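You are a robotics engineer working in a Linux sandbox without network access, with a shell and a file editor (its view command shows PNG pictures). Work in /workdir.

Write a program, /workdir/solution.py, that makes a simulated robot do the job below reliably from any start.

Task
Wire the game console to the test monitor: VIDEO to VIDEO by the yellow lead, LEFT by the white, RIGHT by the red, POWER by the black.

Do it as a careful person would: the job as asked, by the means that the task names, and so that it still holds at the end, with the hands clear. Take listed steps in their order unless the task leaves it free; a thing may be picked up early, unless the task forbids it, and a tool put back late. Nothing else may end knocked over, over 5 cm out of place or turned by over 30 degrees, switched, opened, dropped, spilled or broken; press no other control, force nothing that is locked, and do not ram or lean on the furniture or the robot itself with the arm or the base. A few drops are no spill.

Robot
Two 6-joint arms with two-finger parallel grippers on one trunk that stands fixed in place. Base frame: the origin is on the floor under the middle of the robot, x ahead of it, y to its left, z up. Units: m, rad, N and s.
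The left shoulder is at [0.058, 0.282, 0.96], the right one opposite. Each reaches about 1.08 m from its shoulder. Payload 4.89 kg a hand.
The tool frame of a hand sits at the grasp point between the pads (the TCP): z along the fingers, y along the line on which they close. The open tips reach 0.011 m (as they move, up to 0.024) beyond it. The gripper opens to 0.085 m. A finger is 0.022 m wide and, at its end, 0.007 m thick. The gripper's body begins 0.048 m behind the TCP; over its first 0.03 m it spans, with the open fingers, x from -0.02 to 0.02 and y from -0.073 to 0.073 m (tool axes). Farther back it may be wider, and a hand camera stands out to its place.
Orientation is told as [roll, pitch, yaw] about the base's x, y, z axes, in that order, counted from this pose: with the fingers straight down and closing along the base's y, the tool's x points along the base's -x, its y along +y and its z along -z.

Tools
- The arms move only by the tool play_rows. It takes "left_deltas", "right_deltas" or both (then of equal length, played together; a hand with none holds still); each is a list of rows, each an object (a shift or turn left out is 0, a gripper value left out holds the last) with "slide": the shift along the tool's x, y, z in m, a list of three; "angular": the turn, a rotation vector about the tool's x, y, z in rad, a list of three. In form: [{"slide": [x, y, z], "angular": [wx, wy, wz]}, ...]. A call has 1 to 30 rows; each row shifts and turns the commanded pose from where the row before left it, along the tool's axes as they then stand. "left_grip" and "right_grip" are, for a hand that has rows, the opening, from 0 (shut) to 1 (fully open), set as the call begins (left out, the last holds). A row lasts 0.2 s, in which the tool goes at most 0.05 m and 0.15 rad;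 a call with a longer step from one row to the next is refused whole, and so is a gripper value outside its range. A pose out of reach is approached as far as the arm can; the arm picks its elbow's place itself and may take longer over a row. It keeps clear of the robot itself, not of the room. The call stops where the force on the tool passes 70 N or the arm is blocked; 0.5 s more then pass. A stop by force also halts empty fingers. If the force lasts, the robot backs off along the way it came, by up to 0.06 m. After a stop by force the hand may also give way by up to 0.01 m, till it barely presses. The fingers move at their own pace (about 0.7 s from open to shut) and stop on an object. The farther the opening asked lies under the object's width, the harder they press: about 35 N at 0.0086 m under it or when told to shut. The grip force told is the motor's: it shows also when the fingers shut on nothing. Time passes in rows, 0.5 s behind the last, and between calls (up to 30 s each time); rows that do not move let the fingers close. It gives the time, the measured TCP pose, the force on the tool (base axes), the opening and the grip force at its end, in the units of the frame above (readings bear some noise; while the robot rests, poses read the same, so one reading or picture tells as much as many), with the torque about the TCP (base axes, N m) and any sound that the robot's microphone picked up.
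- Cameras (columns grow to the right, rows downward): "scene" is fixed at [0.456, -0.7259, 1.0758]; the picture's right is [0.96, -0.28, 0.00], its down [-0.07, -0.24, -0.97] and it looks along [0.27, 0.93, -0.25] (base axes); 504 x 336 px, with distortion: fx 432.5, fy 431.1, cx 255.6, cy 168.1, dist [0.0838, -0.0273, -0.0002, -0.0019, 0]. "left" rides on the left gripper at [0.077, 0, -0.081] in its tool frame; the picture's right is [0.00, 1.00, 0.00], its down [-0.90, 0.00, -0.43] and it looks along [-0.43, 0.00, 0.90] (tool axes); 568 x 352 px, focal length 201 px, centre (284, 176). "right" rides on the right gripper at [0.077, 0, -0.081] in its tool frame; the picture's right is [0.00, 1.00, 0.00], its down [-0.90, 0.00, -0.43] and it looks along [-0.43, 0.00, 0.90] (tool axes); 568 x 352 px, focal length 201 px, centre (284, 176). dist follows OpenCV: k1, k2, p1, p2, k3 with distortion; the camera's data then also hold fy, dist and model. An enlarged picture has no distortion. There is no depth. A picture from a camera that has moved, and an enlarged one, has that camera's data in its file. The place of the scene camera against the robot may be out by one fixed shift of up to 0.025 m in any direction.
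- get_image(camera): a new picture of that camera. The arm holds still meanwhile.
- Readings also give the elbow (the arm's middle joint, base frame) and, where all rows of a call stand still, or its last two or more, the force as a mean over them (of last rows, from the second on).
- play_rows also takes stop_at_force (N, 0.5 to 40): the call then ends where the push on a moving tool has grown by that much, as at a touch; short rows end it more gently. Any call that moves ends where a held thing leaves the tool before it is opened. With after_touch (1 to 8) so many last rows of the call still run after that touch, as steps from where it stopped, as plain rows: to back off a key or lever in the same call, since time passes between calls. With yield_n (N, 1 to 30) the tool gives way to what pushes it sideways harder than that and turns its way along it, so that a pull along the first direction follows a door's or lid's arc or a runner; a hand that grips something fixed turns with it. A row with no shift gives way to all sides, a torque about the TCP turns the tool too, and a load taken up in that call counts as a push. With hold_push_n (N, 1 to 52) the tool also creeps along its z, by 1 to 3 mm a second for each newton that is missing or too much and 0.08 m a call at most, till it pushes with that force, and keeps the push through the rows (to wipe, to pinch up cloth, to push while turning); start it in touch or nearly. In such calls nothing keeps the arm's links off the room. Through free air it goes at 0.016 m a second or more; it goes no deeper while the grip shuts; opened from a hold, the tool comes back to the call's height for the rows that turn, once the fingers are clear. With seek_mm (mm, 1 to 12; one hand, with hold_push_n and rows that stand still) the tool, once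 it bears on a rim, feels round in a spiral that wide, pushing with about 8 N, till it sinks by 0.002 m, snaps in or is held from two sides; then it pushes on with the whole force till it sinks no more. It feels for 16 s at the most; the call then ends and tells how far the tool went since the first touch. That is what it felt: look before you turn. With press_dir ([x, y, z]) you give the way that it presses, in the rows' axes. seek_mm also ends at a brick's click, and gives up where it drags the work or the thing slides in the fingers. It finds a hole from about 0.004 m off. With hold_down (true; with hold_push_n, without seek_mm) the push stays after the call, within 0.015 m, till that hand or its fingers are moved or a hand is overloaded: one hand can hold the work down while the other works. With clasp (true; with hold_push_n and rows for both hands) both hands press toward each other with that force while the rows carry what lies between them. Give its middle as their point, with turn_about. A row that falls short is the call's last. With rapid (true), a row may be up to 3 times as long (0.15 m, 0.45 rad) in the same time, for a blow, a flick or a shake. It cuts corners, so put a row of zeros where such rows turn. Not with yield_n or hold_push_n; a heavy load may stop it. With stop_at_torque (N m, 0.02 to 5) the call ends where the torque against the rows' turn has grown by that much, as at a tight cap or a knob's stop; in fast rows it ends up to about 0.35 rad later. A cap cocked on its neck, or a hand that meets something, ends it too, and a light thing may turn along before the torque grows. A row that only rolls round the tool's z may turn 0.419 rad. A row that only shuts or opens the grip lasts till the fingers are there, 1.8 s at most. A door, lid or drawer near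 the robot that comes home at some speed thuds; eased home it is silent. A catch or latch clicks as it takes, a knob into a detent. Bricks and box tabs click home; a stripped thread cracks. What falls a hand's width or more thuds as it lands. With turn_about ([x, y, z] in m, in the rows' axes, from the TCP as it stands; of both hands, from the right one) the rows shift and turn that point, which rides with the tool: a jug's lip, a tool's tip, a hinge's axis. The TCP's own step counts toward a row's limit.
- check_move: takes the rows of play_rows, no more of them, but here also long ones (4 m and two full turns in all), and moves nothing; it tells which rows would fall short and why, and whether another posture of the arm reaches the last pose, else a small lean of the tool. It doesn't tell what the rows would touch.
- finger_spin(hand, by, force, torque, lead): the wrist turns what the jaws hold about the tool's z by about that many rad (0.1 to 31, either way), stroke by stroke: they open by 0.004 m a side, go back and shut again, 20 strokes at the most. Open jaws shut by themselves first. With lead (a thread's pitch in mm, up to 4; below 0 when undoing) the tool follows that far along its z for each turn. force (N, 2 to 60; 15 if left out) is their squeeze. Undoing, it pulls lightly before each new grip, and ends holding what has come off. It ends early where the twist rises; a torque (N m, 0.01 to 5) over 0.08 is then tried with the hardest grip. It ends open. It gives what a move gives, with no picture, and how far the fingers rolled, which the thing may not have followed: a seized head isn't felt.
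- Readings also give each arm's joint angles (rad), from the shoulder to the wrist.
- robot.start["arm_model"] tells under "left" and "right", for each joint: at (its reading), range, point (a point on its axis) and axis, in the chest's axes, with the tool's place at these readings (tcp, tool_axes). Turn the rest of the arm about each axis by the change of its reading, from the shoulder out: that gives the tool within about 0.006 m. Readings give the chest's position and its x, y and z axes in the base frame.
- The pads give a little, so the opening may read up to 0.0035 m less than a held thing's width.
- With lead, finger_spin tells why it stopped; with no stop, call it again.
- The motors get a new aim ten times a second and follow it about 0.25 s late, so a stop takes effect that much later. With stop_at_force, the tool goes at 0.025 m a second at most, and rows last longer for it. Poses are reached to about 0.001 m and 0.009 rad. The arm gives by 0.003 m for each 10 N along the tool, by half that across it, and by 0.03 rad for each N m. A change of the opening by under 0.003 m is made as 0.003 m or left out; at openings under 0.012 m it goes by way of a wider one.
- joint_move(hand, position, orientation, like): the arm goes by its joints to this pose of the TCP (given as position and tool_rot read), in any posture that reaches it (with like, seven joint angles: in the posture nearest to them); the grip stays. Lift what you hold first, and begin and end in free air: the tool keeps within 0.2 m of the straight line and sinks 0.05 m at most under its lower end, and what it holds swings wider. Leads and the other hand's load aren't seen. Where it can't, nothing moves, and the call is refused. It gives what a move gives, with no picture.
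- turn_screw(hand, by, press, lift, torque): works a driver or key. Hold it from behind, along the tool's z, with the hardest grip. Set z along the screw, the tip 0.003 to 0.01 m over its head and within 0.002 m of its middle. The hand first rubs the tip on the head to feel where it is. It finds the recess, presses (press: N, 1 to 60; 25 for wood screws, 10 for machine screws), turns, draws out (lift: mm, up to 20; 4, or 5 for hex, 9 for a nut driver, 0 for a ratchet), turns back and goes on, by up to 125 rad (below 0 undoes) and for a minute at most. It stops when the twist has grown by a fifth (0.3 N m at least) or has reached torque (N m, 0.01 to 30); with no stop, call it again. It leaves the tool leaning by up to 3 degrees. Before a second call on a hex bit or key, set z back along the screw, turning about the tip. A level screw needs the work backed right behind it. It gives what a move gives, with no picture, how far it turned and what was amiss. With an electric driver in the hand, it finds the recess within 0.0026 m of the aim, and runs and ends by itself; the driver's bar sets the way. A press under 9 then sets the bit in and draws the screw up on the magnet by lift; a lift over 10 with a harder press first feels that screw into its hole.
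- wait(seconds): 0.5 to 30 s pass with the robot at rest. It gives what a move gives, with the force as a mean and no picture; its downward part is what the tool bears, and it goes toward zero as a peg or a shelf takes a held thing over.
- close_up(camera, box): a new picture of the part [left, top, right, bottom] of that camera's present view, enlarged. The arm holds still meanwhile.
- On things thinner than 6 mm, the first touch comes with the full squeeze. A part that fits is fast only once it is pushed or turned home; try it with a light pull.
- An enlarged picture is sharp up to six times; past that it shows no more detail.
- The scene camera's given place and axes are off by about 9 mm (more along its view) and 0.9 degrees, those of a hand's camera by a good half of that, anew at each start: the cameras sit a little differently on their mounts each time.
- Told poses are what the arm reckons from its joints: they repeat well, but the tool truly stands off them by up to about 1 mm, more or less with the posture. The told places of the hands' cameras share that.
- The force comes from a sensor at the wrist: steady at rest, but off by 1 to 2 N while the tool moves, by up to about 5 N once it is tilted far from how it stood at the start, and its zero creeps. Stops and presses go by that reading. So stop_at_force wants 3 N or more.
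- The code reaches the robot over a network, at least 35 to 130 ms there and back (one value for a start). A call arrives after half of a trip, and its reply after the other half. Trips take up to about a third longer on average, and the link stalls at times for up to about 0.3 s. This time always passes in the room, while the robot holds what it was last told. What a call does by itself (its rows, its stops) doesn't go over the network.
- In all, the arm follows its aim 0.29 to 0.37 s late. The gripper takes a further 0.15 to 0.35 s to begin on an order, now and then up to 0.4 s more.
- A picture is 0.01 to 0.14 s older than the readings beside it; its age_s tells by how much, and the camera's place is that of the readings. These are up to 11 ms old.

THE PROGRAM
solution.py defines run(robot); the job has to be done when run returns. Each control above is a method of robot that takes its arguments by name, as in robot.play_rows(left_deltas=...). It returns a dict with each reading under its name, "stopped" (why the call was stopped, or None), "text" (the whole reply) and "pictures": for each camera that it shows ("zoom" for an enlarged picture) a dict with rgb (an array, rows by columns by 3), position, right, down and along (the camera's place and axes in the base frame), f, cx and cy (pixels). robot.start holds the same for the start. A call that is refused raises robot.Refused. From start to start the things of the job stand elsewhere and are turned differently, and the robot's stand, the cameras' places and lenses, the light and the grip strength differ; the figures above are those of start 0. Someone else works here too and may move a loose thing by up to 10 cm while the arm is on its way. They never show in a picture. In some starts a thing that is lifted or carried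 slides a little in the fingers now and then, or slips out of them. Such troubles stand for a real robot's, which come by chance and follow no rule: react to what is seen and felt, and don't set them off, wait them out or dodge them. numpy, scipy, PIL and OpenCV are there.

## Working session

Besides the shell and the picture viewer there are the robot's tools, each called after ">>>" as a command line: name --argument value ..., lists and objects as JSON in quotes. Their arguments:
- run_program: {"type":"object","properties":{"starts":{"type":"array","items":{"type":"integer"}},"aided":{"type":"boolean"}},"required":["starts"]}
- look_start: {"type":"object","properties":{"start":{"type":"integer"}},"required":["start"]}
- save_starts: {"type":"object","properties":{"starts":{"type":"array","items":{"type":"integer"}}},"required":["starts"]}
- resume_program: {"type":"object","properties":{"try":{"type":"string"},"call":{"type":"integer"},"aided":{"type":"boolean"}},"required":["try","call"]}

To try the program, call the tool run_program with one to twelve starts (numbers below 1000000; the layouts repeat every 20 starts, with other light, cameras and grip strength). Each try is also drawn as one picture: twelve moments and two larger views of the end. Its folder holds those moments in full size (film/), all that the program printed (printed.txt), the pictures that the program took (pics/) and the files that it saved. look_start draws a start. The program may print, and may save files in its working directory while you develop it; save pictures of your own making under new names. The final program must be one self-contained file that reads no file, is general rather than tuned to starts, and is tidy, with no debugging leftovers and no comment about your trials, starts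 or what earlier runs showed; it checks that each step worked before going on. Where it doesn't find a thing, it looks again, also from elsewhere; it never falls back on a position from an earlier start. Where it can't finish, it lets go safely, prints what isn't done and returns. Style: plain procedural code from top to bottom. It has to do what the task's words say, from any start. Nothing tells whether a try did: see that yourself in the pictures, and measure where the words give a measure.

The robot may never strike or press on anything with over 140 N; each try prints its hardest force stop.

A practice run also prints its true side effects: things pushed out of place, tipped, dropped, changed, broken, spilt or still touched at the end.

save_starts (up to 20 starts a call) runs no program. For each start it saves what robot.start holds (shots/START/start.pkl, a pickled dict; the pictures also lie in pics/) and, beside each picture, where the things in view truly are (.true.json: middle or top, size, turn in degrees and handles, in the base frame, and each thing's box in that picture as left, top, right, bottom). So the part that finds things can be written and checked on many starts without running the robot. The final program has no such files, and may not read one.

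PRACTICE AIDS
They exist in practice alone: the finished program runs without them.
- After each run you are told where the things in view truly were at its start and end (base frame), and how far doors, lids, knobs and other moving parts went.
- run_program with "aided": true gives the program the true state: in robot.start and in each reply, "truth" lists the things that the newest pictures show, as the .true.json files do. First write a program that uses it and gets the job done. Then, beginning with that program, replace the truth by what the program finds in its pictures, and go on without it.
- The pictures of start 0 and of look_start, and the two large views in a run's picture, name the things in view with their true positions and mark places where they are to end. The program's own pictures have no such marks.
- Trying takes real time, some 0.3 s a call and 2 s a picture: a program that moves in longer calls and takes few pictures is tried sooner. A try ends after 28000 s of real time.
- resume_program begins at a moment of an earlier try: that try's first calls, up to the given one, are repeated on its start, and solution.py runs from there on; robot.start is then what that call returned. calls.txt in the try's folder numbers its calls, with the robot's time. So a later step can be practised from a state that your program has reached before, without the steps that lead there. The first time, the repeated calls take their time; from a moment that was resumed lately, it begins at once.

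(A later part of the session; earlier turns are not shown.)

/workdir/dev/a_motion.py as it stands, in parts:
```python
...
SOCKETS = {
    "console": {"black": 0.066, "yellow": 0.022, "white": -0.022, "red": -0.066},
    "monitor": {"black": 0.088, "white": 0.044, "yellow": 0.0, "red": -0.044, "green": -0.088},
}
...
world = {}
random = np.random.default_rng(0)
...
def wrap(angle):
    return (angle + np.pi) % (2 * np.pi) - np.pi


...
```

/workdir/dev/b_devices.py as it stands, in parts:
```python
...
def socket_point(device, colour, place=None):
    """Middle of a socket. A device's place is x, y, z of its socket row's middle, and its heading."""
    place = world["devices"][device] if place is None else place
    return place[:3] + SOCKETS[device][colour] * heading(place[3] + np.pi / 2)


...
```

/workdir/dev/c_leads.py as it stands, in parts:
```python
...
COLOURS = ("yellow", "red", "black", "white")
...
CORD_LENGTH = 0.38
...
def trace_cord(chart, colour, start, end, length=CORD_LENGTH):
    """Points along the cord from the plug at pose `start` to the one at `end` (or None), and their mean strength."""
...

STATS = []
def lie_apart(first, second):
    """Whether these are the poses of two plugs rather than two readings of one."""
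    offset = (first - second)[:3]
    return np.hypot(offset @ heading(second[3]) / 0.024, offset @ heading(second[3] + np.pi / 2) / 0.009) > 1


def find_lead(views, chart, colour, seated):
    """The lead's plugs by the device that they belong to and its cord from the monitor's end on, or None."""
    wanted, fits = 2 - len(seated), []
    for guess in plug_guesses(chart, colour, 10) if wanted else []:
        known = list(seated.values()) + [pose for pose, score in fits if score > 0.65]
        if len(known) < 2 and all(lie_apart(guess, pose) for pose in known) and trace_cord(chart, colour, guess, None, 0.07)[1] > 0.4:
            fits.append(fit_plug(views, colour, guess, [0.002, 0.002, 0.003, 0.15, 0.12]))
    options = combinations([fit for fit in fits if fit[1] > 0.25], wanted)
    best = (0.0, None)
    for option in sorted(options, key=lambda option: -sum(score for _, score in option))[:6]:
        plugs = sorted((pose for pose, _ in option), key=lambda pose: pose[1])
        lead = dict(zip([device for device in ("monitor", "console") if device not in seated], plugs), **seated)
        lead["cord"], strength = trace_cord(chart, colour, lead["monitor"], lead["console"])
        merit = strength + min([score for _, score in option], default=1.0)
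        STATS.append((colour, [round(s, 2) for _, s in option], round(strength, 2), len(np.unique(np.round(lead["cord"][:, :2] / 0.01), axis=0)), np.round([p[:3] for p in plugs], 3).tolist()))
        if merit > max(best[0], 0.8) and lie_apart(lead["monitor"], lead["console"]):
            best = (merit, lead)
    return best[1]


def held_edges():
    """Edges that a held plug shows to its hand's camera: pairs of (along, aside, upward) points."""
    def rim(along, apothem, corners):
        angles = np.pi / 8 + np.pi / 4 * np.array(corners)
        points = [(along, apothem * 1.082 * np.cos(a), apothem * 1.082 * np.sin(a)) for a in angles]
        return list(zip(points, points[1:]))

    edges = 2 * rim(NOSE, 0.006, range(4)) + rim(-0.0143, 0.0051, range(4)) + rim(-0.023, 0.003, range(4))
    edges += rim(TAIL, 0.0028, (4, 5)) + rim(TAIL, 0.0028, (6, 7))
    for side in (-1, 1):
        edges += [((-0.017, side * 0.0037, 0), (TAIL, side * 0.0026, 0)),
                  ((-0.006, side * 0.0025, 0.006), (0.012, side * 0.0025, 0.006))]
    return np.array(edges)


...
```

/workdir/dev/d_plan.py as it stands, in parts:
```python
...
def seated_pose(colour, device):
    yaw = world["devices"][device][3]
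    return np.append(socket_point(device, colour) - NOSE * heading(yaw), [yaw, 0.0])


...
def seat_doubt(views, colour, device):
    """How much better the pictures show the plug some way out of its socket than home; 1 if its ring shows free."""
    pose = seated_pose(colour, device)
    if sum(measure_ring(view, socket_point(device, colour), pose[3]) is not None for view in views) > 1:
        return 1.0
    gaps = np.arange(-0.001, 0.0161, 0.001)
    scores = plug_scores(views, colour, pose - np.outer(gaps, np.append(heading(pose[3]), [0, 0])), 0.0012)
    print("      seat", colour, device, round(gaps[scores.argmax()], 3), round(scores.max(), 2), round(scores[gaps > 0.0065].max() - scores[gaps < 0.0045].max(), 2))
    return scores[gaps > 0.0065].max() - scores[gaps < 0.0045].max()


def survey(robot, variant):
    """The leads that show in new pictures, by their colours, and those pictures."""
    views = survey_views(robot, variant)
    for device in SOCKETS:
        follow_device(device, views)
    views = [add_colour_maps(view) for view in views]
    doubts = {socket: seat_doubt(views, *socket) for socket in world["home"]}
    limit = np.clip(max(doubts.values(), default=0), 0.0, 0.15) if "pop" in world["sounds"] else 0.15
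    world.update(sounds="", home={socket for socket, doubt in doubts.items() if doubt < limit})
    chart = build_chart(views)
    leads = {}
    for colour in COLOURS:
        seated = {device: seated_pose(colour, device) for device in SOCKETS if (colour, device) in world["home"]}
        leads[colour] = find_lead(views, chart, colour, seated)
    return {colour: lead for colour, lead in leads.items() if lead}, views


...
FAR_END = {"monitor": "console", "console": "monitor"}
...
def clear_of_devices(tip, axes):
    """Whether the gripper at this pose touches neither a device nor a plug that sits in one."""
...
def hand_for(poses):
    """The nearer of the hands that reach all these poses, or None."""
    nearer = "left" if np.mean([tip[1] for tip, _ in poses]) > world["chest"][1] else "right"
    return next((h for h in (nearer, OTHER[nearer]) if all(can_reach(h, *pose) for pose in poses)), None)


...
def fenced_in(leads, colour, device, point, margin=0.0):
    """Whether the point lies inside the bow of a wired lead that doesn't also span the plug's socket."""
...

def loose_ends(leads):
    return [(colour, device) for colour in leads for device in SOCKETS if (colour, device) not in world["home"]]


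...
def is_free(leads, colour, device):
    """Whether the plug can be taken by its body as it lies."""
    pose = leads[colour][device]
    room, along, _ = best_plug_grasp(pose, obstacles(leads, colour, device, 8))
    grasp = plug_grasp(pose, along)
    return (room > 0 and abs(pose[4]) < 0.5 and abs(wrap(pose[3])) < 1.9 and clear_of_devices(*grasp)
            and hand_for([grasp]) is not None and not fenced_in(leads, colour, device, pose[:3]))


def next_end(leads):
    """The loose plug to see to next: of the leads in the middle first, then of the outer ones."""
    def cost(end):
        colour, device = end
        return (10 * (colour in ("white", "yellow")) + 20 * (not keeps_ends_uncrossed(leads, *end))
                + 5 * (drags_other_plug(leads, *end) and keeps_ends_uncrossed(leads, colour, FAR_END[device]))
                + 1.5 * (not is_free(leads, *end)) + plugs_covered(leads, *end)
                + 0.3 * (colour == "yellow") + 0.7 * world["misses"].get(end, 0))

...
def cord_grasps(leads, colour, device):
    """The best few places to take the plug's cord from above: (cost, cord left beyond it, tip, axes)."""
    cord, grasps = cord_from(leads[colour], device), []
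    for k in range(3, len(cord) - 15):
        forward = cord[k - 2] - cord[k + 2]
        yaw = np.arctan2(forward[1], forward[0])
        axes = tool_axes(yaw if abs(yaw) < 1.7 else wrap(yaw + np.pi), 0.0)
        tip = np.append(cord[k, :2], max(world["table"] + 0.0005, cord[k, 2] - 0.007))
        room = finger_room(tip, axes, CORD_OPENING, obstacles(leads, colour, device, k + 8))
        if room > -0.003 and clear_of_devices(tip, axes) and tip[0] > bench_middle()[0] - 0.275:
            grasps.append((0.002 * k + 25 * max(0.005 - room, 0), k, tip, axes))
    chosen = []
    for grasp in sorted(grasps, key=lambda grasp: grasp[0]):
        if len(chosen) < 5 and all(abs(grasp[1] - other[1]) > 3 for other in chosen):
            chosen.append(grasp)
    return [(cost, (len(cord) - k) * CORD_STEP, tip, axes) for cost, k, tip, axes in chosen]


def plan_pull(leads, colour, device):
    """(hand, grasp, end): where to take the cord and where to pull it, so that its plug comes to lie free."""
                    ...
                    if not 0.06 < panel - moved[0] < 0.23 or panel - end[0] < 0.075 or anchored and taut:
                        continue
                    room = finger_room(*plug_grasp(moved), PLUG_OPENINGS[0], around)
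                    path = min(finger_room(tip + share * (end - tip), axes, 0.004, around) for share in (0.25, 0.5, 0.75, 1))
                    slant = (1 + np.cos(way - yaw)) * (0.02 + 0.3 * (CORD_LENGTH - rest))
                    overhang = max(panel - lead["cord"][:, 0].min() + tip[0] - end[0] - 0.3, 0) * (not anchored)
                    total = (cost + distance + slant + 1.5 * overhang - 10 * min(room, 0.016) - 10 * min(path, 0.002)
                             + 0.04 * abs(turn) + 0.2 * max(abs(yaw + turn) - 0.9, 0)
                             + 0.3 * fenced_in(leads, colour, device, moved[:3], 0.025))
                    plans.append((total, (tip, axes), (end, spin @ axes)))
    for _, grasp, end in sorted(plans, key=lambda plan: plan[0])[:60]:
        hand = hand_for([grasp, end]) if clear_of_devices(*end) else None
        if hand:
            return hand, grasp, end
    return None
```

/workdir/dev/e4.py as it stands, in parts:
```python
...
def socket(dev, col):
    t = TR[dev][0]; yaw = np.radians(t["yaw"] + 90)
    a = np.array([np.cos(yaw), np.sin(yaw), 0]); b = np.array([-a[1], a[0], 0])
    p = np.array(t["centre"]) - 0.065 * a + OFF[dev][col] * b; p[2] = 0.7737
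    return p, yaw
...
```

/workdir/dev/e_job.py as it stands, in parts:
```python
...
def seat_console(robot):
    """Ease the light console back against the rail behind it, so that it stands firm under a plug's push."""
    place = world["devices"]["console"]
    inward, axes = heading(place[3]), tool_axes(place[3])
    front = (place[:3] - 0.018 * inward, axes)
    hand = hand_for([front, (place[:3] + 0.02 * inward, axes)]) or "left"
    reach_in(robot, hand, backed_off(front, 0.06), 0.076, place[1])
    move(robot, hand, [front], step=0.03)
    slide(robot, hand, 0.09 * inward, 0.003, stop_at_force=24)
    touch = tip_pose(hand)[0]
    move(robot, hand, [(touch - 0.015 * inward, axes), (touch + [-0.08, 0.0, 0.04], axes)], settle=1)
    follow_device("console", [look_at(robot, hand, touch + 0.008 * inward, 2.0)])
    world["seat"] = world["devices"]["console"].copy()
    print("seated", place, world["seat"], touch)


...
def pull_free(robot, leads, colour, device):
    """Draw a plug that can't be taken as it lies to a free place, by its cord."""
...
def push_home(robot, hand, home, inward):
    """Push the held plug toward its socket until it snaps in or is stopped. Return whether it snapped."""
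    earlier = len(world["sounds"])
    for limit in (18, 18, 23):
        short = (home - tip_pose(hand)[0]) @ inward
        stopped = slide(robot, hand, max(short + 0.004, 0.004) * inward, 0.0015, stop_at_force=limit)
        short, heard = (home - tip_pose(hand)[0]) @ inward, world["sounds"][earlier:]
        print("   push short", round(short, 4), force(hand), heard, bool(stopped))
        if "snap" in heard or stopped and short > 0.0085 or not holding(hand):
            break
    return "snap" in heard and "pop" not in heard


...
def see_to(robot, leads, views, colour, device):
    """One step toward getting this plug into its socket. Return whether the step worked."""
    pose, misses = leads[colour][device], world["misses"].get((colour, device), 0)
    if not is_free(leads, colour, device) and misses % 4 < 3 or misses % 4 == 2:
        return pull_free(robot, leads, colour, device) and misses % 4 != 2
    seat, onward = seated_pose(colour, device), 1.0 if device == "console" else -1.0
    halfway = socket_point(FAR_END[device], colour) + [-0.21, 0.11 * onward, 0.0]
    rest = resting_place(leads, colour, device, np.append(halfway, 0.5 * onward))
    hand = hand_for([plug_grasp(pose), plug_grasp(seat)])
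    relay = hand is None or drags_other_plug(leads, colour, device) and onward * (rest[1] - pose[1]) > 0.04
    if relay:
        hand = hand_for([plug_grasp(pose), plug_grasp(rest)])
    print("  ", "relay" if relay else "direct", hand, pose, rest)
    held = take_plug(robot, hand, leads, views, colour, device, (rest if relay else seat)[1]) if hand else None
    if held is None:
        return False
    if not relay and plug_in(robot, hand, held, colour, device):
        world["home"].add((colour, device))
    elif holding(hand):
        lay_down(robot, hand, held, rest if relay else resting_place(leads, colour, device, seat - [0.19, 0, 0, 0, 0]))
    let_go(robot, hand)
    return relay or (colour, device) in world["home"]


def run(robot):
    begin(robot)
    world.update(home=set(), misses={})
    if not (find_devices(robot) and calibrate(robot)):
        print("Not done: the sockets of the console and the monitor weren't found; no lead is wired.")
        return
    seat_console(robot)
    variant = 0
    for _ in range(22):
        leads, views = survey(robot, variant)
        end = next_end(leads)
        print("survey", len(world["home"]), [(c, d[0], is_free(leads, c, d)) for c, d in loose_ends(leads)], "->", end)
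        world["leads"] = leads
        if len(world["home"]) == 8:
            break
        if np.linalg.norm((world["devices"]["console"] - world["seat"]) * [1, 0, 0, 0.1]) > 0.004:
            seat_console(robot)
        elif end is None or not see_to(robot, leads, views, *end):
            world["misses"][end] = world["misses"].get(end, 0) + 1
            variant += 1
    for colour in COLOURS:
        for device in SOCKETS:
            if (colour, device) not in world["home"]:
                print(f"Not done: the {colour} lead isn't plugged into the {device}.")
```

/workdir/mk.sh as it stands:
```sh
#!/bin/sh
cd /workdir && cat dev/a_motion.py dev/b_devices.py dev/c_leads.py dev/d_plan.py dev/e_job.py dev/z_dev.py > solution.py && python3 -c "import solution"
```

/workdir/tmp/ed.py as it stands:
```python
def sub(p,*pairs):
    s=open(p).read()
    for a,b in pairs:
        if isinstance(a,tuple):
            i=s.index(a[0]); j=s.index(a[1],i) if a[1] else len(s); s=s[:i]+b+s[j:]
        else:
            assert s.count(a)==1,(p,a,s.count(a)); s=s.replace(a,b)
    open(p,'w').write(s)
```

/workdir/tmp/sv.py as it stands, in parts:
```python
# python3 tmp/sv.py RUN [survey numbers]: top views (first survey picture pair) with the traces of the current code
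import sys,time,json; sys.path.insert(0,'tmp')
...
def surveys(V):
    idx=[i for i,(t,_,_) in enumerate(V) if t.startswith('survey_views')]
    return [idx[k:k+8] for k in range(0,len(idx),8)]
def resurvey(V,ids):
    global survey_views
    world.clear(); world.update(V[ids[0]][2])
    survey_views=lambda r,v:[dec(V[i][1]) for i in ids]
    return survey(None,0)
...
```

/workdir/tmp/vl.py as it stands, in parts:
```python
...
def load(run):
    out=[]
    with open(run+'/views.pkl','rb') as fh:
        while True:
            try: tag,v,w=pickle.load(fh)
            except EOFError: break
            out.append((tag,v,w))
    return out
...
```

View /workdir/tmp/m.png

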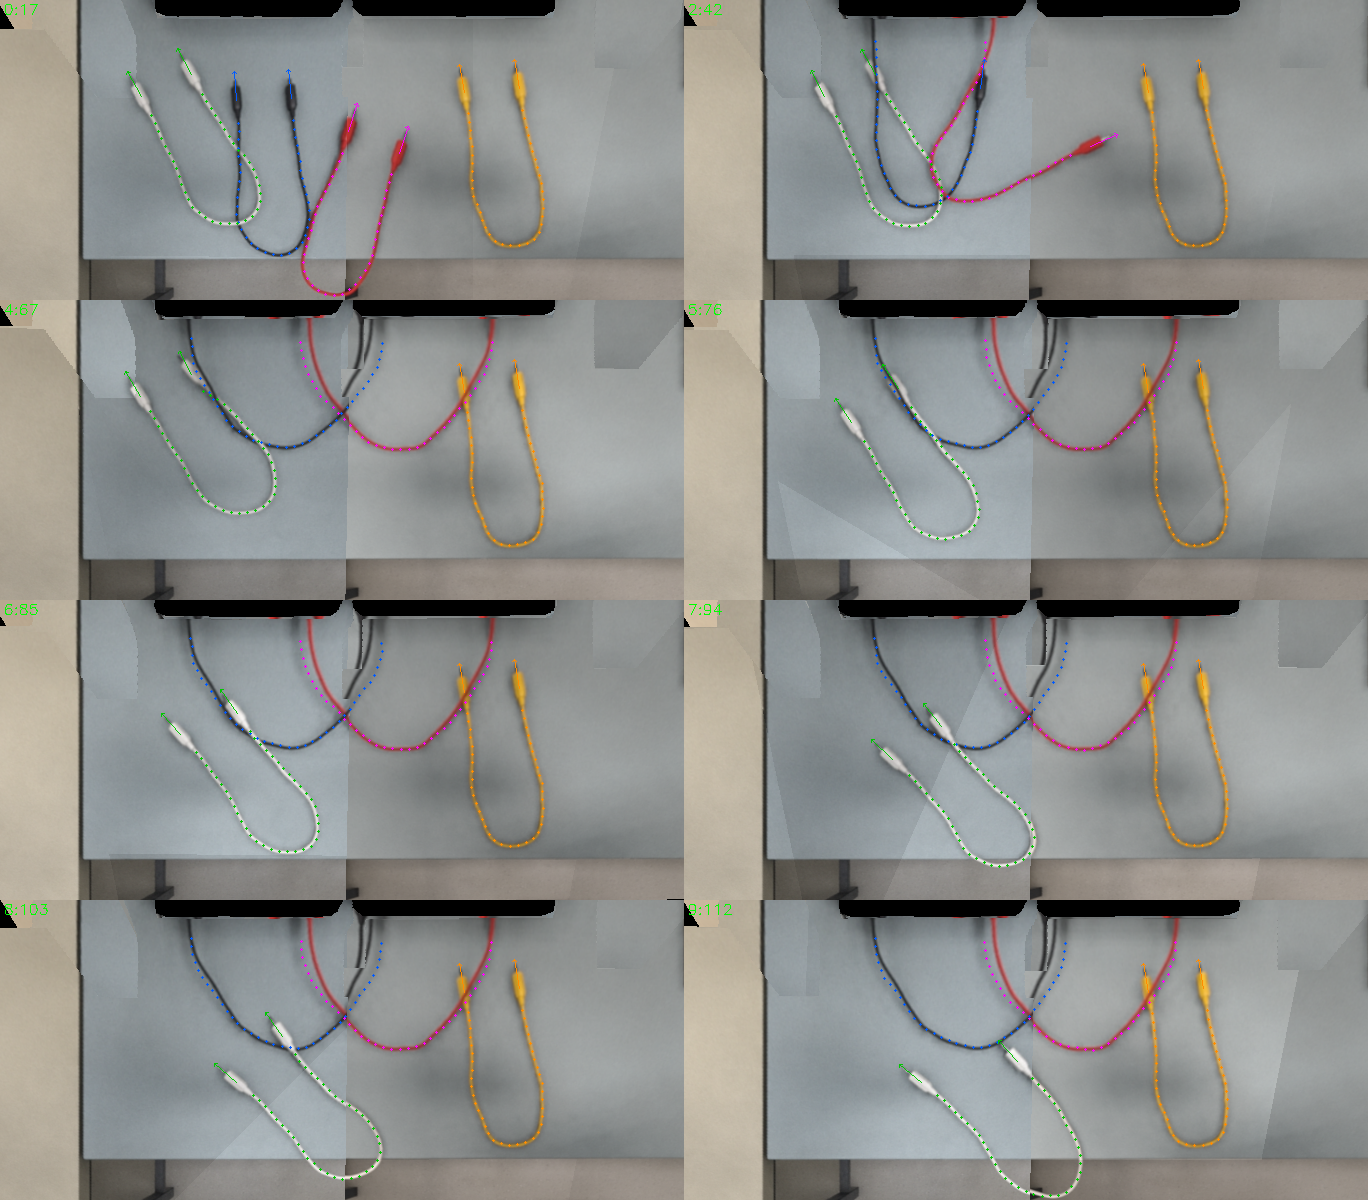

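```bash
cd /workdir; cat > tmp/p1.py <<'EOF'
import sys; sys.path.insert(0,'tmp')
from ed import sub
sub('dev/c_leads.py',
('STATS = []\n',''),
(('    options = combinations(','def held_edges'),'''    options = []
    for option in combinations([fit for fit in fits if fit[1] > 0.25], wanted):
        plugs = sorted((pose for pose, _ in option), key=lambda pose: pose[1])
        lead = dict(zip([device for device in ("monitor", "console") if device not in seated], plugs), **seated)
        span = np.linalg.norm((lead["monitor"] - lead["console"])[:3])
        if lie_apart(lead["monitor"], lead["console"]) and span < CORD_LENGTH + 0.05:
            options.append(([score for _, score in option], lead))
    best = (1.0, None)
    for scores, lead in sorted(options, key=lambda option: -sum(option[0]))[:6]:
        lead["cord"], strength = trace_cord(chart, colour, lead["monitor"], lead["console"])
        doubles_back = len(np.unique(np.round(lead["cord"][:, :2] / 0.01), axis=0)) < 32
        merit = strength + min(scores, default=1.0)
        if merit > best[0] and not doubles_back:
            best = (merit, lead)
    return best[1]


'''))
sub('dev/d_plan.py',
('''    return (room > 0 and abs(pose[4]) < 0.5 and abs(wrap(pose[3])) < 1.9 and clear_of_devices(*grasp)
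            and hand_for([grasp]) is not None and not fenced_in(leads, colour, device, pose[:3]))
''','''    return bool(room > 0 and abs(pose[4]) < 0.5 and abs(wrap(pose[3])) < 2.3 and clear_of_devices(*grasp)
                and hand_for([grasp]))
'''),
('''0.7 * world["misses"].get(end, 0))''','''sum(STEP_COSTS[step] for step in world["steps"][end]))'''),
('''def loose_ends(''','''STEP_COSTS = {"pulled": 0.1, "not pulled": 0.7, "moved": 0.0, "missed": 0.7}


def loose_ends('''),
('''            grasps.append((0.002 * k + 25 * max(0.005 - room, 0), k, tip, axes))
''','''            change = random.uniform(0, 0.02 * len(world["steps"][colour, device]))
            grasps.append((0.002 * k + 25 * max(0.005 - room, 0) + change, k, tip, axes))
'''),
('0.3 * fenced_in(leads, colour, device, moved[:3], 0.025))','0.06 * fenced_in(leads, colour, device, moved[:3], 0.015))'))
sub('dev/e_job.py',
('(18, 18, 23)','(18, 24, 27)'),
('''    world["seat"] = world["devices"]["console"].copy()
    print("seated", place, world["seat"], touch)
''','''    world["rail"] = world["devices"]["console"][0]
    print("seated", place, world["devices"]["console"], touch)
'''),
(('''    """One step toward getting''','''    rest = resting'''),'''    """One step toward getting this plug into its socket. Return how it went, as one of STEP_COSTS."""
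    pose, steps = leads[colour][device], world["steps"][colour, device]
    pulls_spent = len(steps) >= 4 and all("pulled" in step for step in steps[-4:])
    if not (is_free(leads, colour, device) or pulls_spent) or steps[-2:] == ["missed", "missed"]:
        return "pulled" if pull_free(robot, leads, colour, device) else "not pulled"
    seat, onward = seated_pose(colour, device), 1.0 if device == "console" else -1.0
    halfway = socket_point(FAR_END[device], colour) + [-0.2, 0.16 * onward, 0.0]
'''),
('np.append(halfway, 0.5 * onward)','np.append(halfway, 0.9 * onward)'),
('''    if held is None:
        return False
''','''    if held is None:
        return "missed"
'''),
('''    return relay or (colour, device) in world["home"]
''','''    return "moved" if relay or (colour, device) in world["home"] else "missed"
'''),
('''    world.update(home=set(), misses={})
''','''    world.update(home=set(), steps={(colour, device): [] for colour in COLOURS for device in SOCKETS})
'''),
('range(22)','range(30)'),
(('        if np.linalg.norm((world["devices"]["console"] - world["seat"])','    for colour in COLOURS:\n        for device'),'''        if world["devices"]["console"][0] < world["rail"] - 0.005:
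            seat_console(robot)
        elif end is None:
            variant += 1
        else:
            world["steps"][end].append(see_to(robot, leads, views, *end))
            variant += world["steps"][end][-1] in ("missed", "not pulled")
'''),
('''[(c, d[0], is_free(leads, c, d)) for c, d in loose_ends(leads)]''','''" ".join(c[0] + d[0].upper() + "?"[is_free(leads, c, d):] for c, d in loose_ends(leads)), "lost:", [c for c in COLOURS if c not in leads]'''))
sub('dev/d_plan.py',(('    print("      seat"','    return scores[gaps > 0.0065]'),''),
('''    limit = np.clip(max''','''    print("      doubt", round(max(doubts.values(), default=0), 2), world["sounds"])
    limit = np.clip(max'''))
sub('tmp/sv.py',("    survey_views=lambda","    world.setdefault('steps',{(c,d):[] for c in COLOURS for d in SOCKETS})\n    survey_views=lambda"))
EOF
python3 tmp/p1.py; ./mk.sh; cat > tmp/t11.py <<'EOF'
import sys; sys.path.insert(0,'tmp')
from sv import *
for run in sys.argv[1:]:
    V=load(run); S=surveys(V)
    for k in range(0,len(S),2):
        t=time.time(); leads,views=resurvey(V,S[k]); e=next_end(leads)
        print(run[-7:],k,[c[0] for c in COLOURS if c not in leads]," ".join(c[0] + d[0].upper() + "?"[is_free(leads, c, d):] for c, d in loose_ends(leads)),e,round(time.time()-t,1))
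        if e and not is_free(leads,*e):
            p=plan_pull(leads,*e); print('   ',p and (p[0],p[1][0],p[2][0]))
EOF
(python3 tmp/t11.py runs/009_start18 | grep -v doubt > tmp/o1.txt &  python3 tmp/t11.py runs/009_start16 | grep -v doubt > tmp/o2.txt; wait); cat tmp/o1.txt tmp/o2.txt
```

```text
start18 0 [] yC yM rC rM bC bM wC wM ('black', 'console') 3.3
start18 2 [] yC yM rC rM wC wM ('red', 'monitor') 3.0
start18 4 [] yC yM wC wM ('white', 'monitor') 2.1
start18 6 [] yC yM wC? wM ('white', 'monitor') 2.0
start18 8 [] wC? wM ('white', 'monitor') 1.6
start18 10 [] wC? wM? ('white', 'monitor') 2.3
    ('left', array([0.5764, 0.0847, 0.7478]), array([0.5764, 0.1347, 0.7478]))
start18 12 [] wC? wM? ('white', 'monitor') 2.5
    ('left', array([0.5715, 0.0865, 0.7468]), array([0.5715, 0.1365, 0.7468]))
start18 14 [] wC? wM? ('white', 'monitor') 2.3
    ('left', array([0.5767, 0.0848, 0.7478]), array([0.5767, 0.1348, 0.7478]))
start18 16 [] wC wM ('white', 'monitor') 1.6
start18 18 [] wC wM ('white', 'console') 1.4
start18 20 [] wM ('white', 'monitor') 1.3
start16 0 [] yC yM rC rM bC bM wC wM ('red', 'console') 3.3
start16 2 [] yC yM rM bM? wC wM? ('red', 'monitor') 3.9
start16 4 [] yC? yM wC wM? ('white', 'monitor') 2.6
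    ('left', array([0.6117, 0.0826, 0.741 ]), array([0.584 , 0.0711, 0.741 ]))
start16 6 [] yC? yM wC wM? ('white', 'monitor') 2.0
    ('left', array([0.5626, 0.0316, 0.7406]), array([0.5511, 0.0039, 0.7406]))
start16 8 [] yC? yM wC wM? ('white', 'monitor') 1.9
    ('left', array([0.6065, 0.0398, 0.7406]), array([ 0.5797, -0.0249,  0.7406]))
start16 10 [] yC? yM wM ('white', 'monitor') 2.6
start16 12 [] yC yM ('yellow', 'console') 1.5
start16 14 [] yC ('yellow', 'console') 1.6
```

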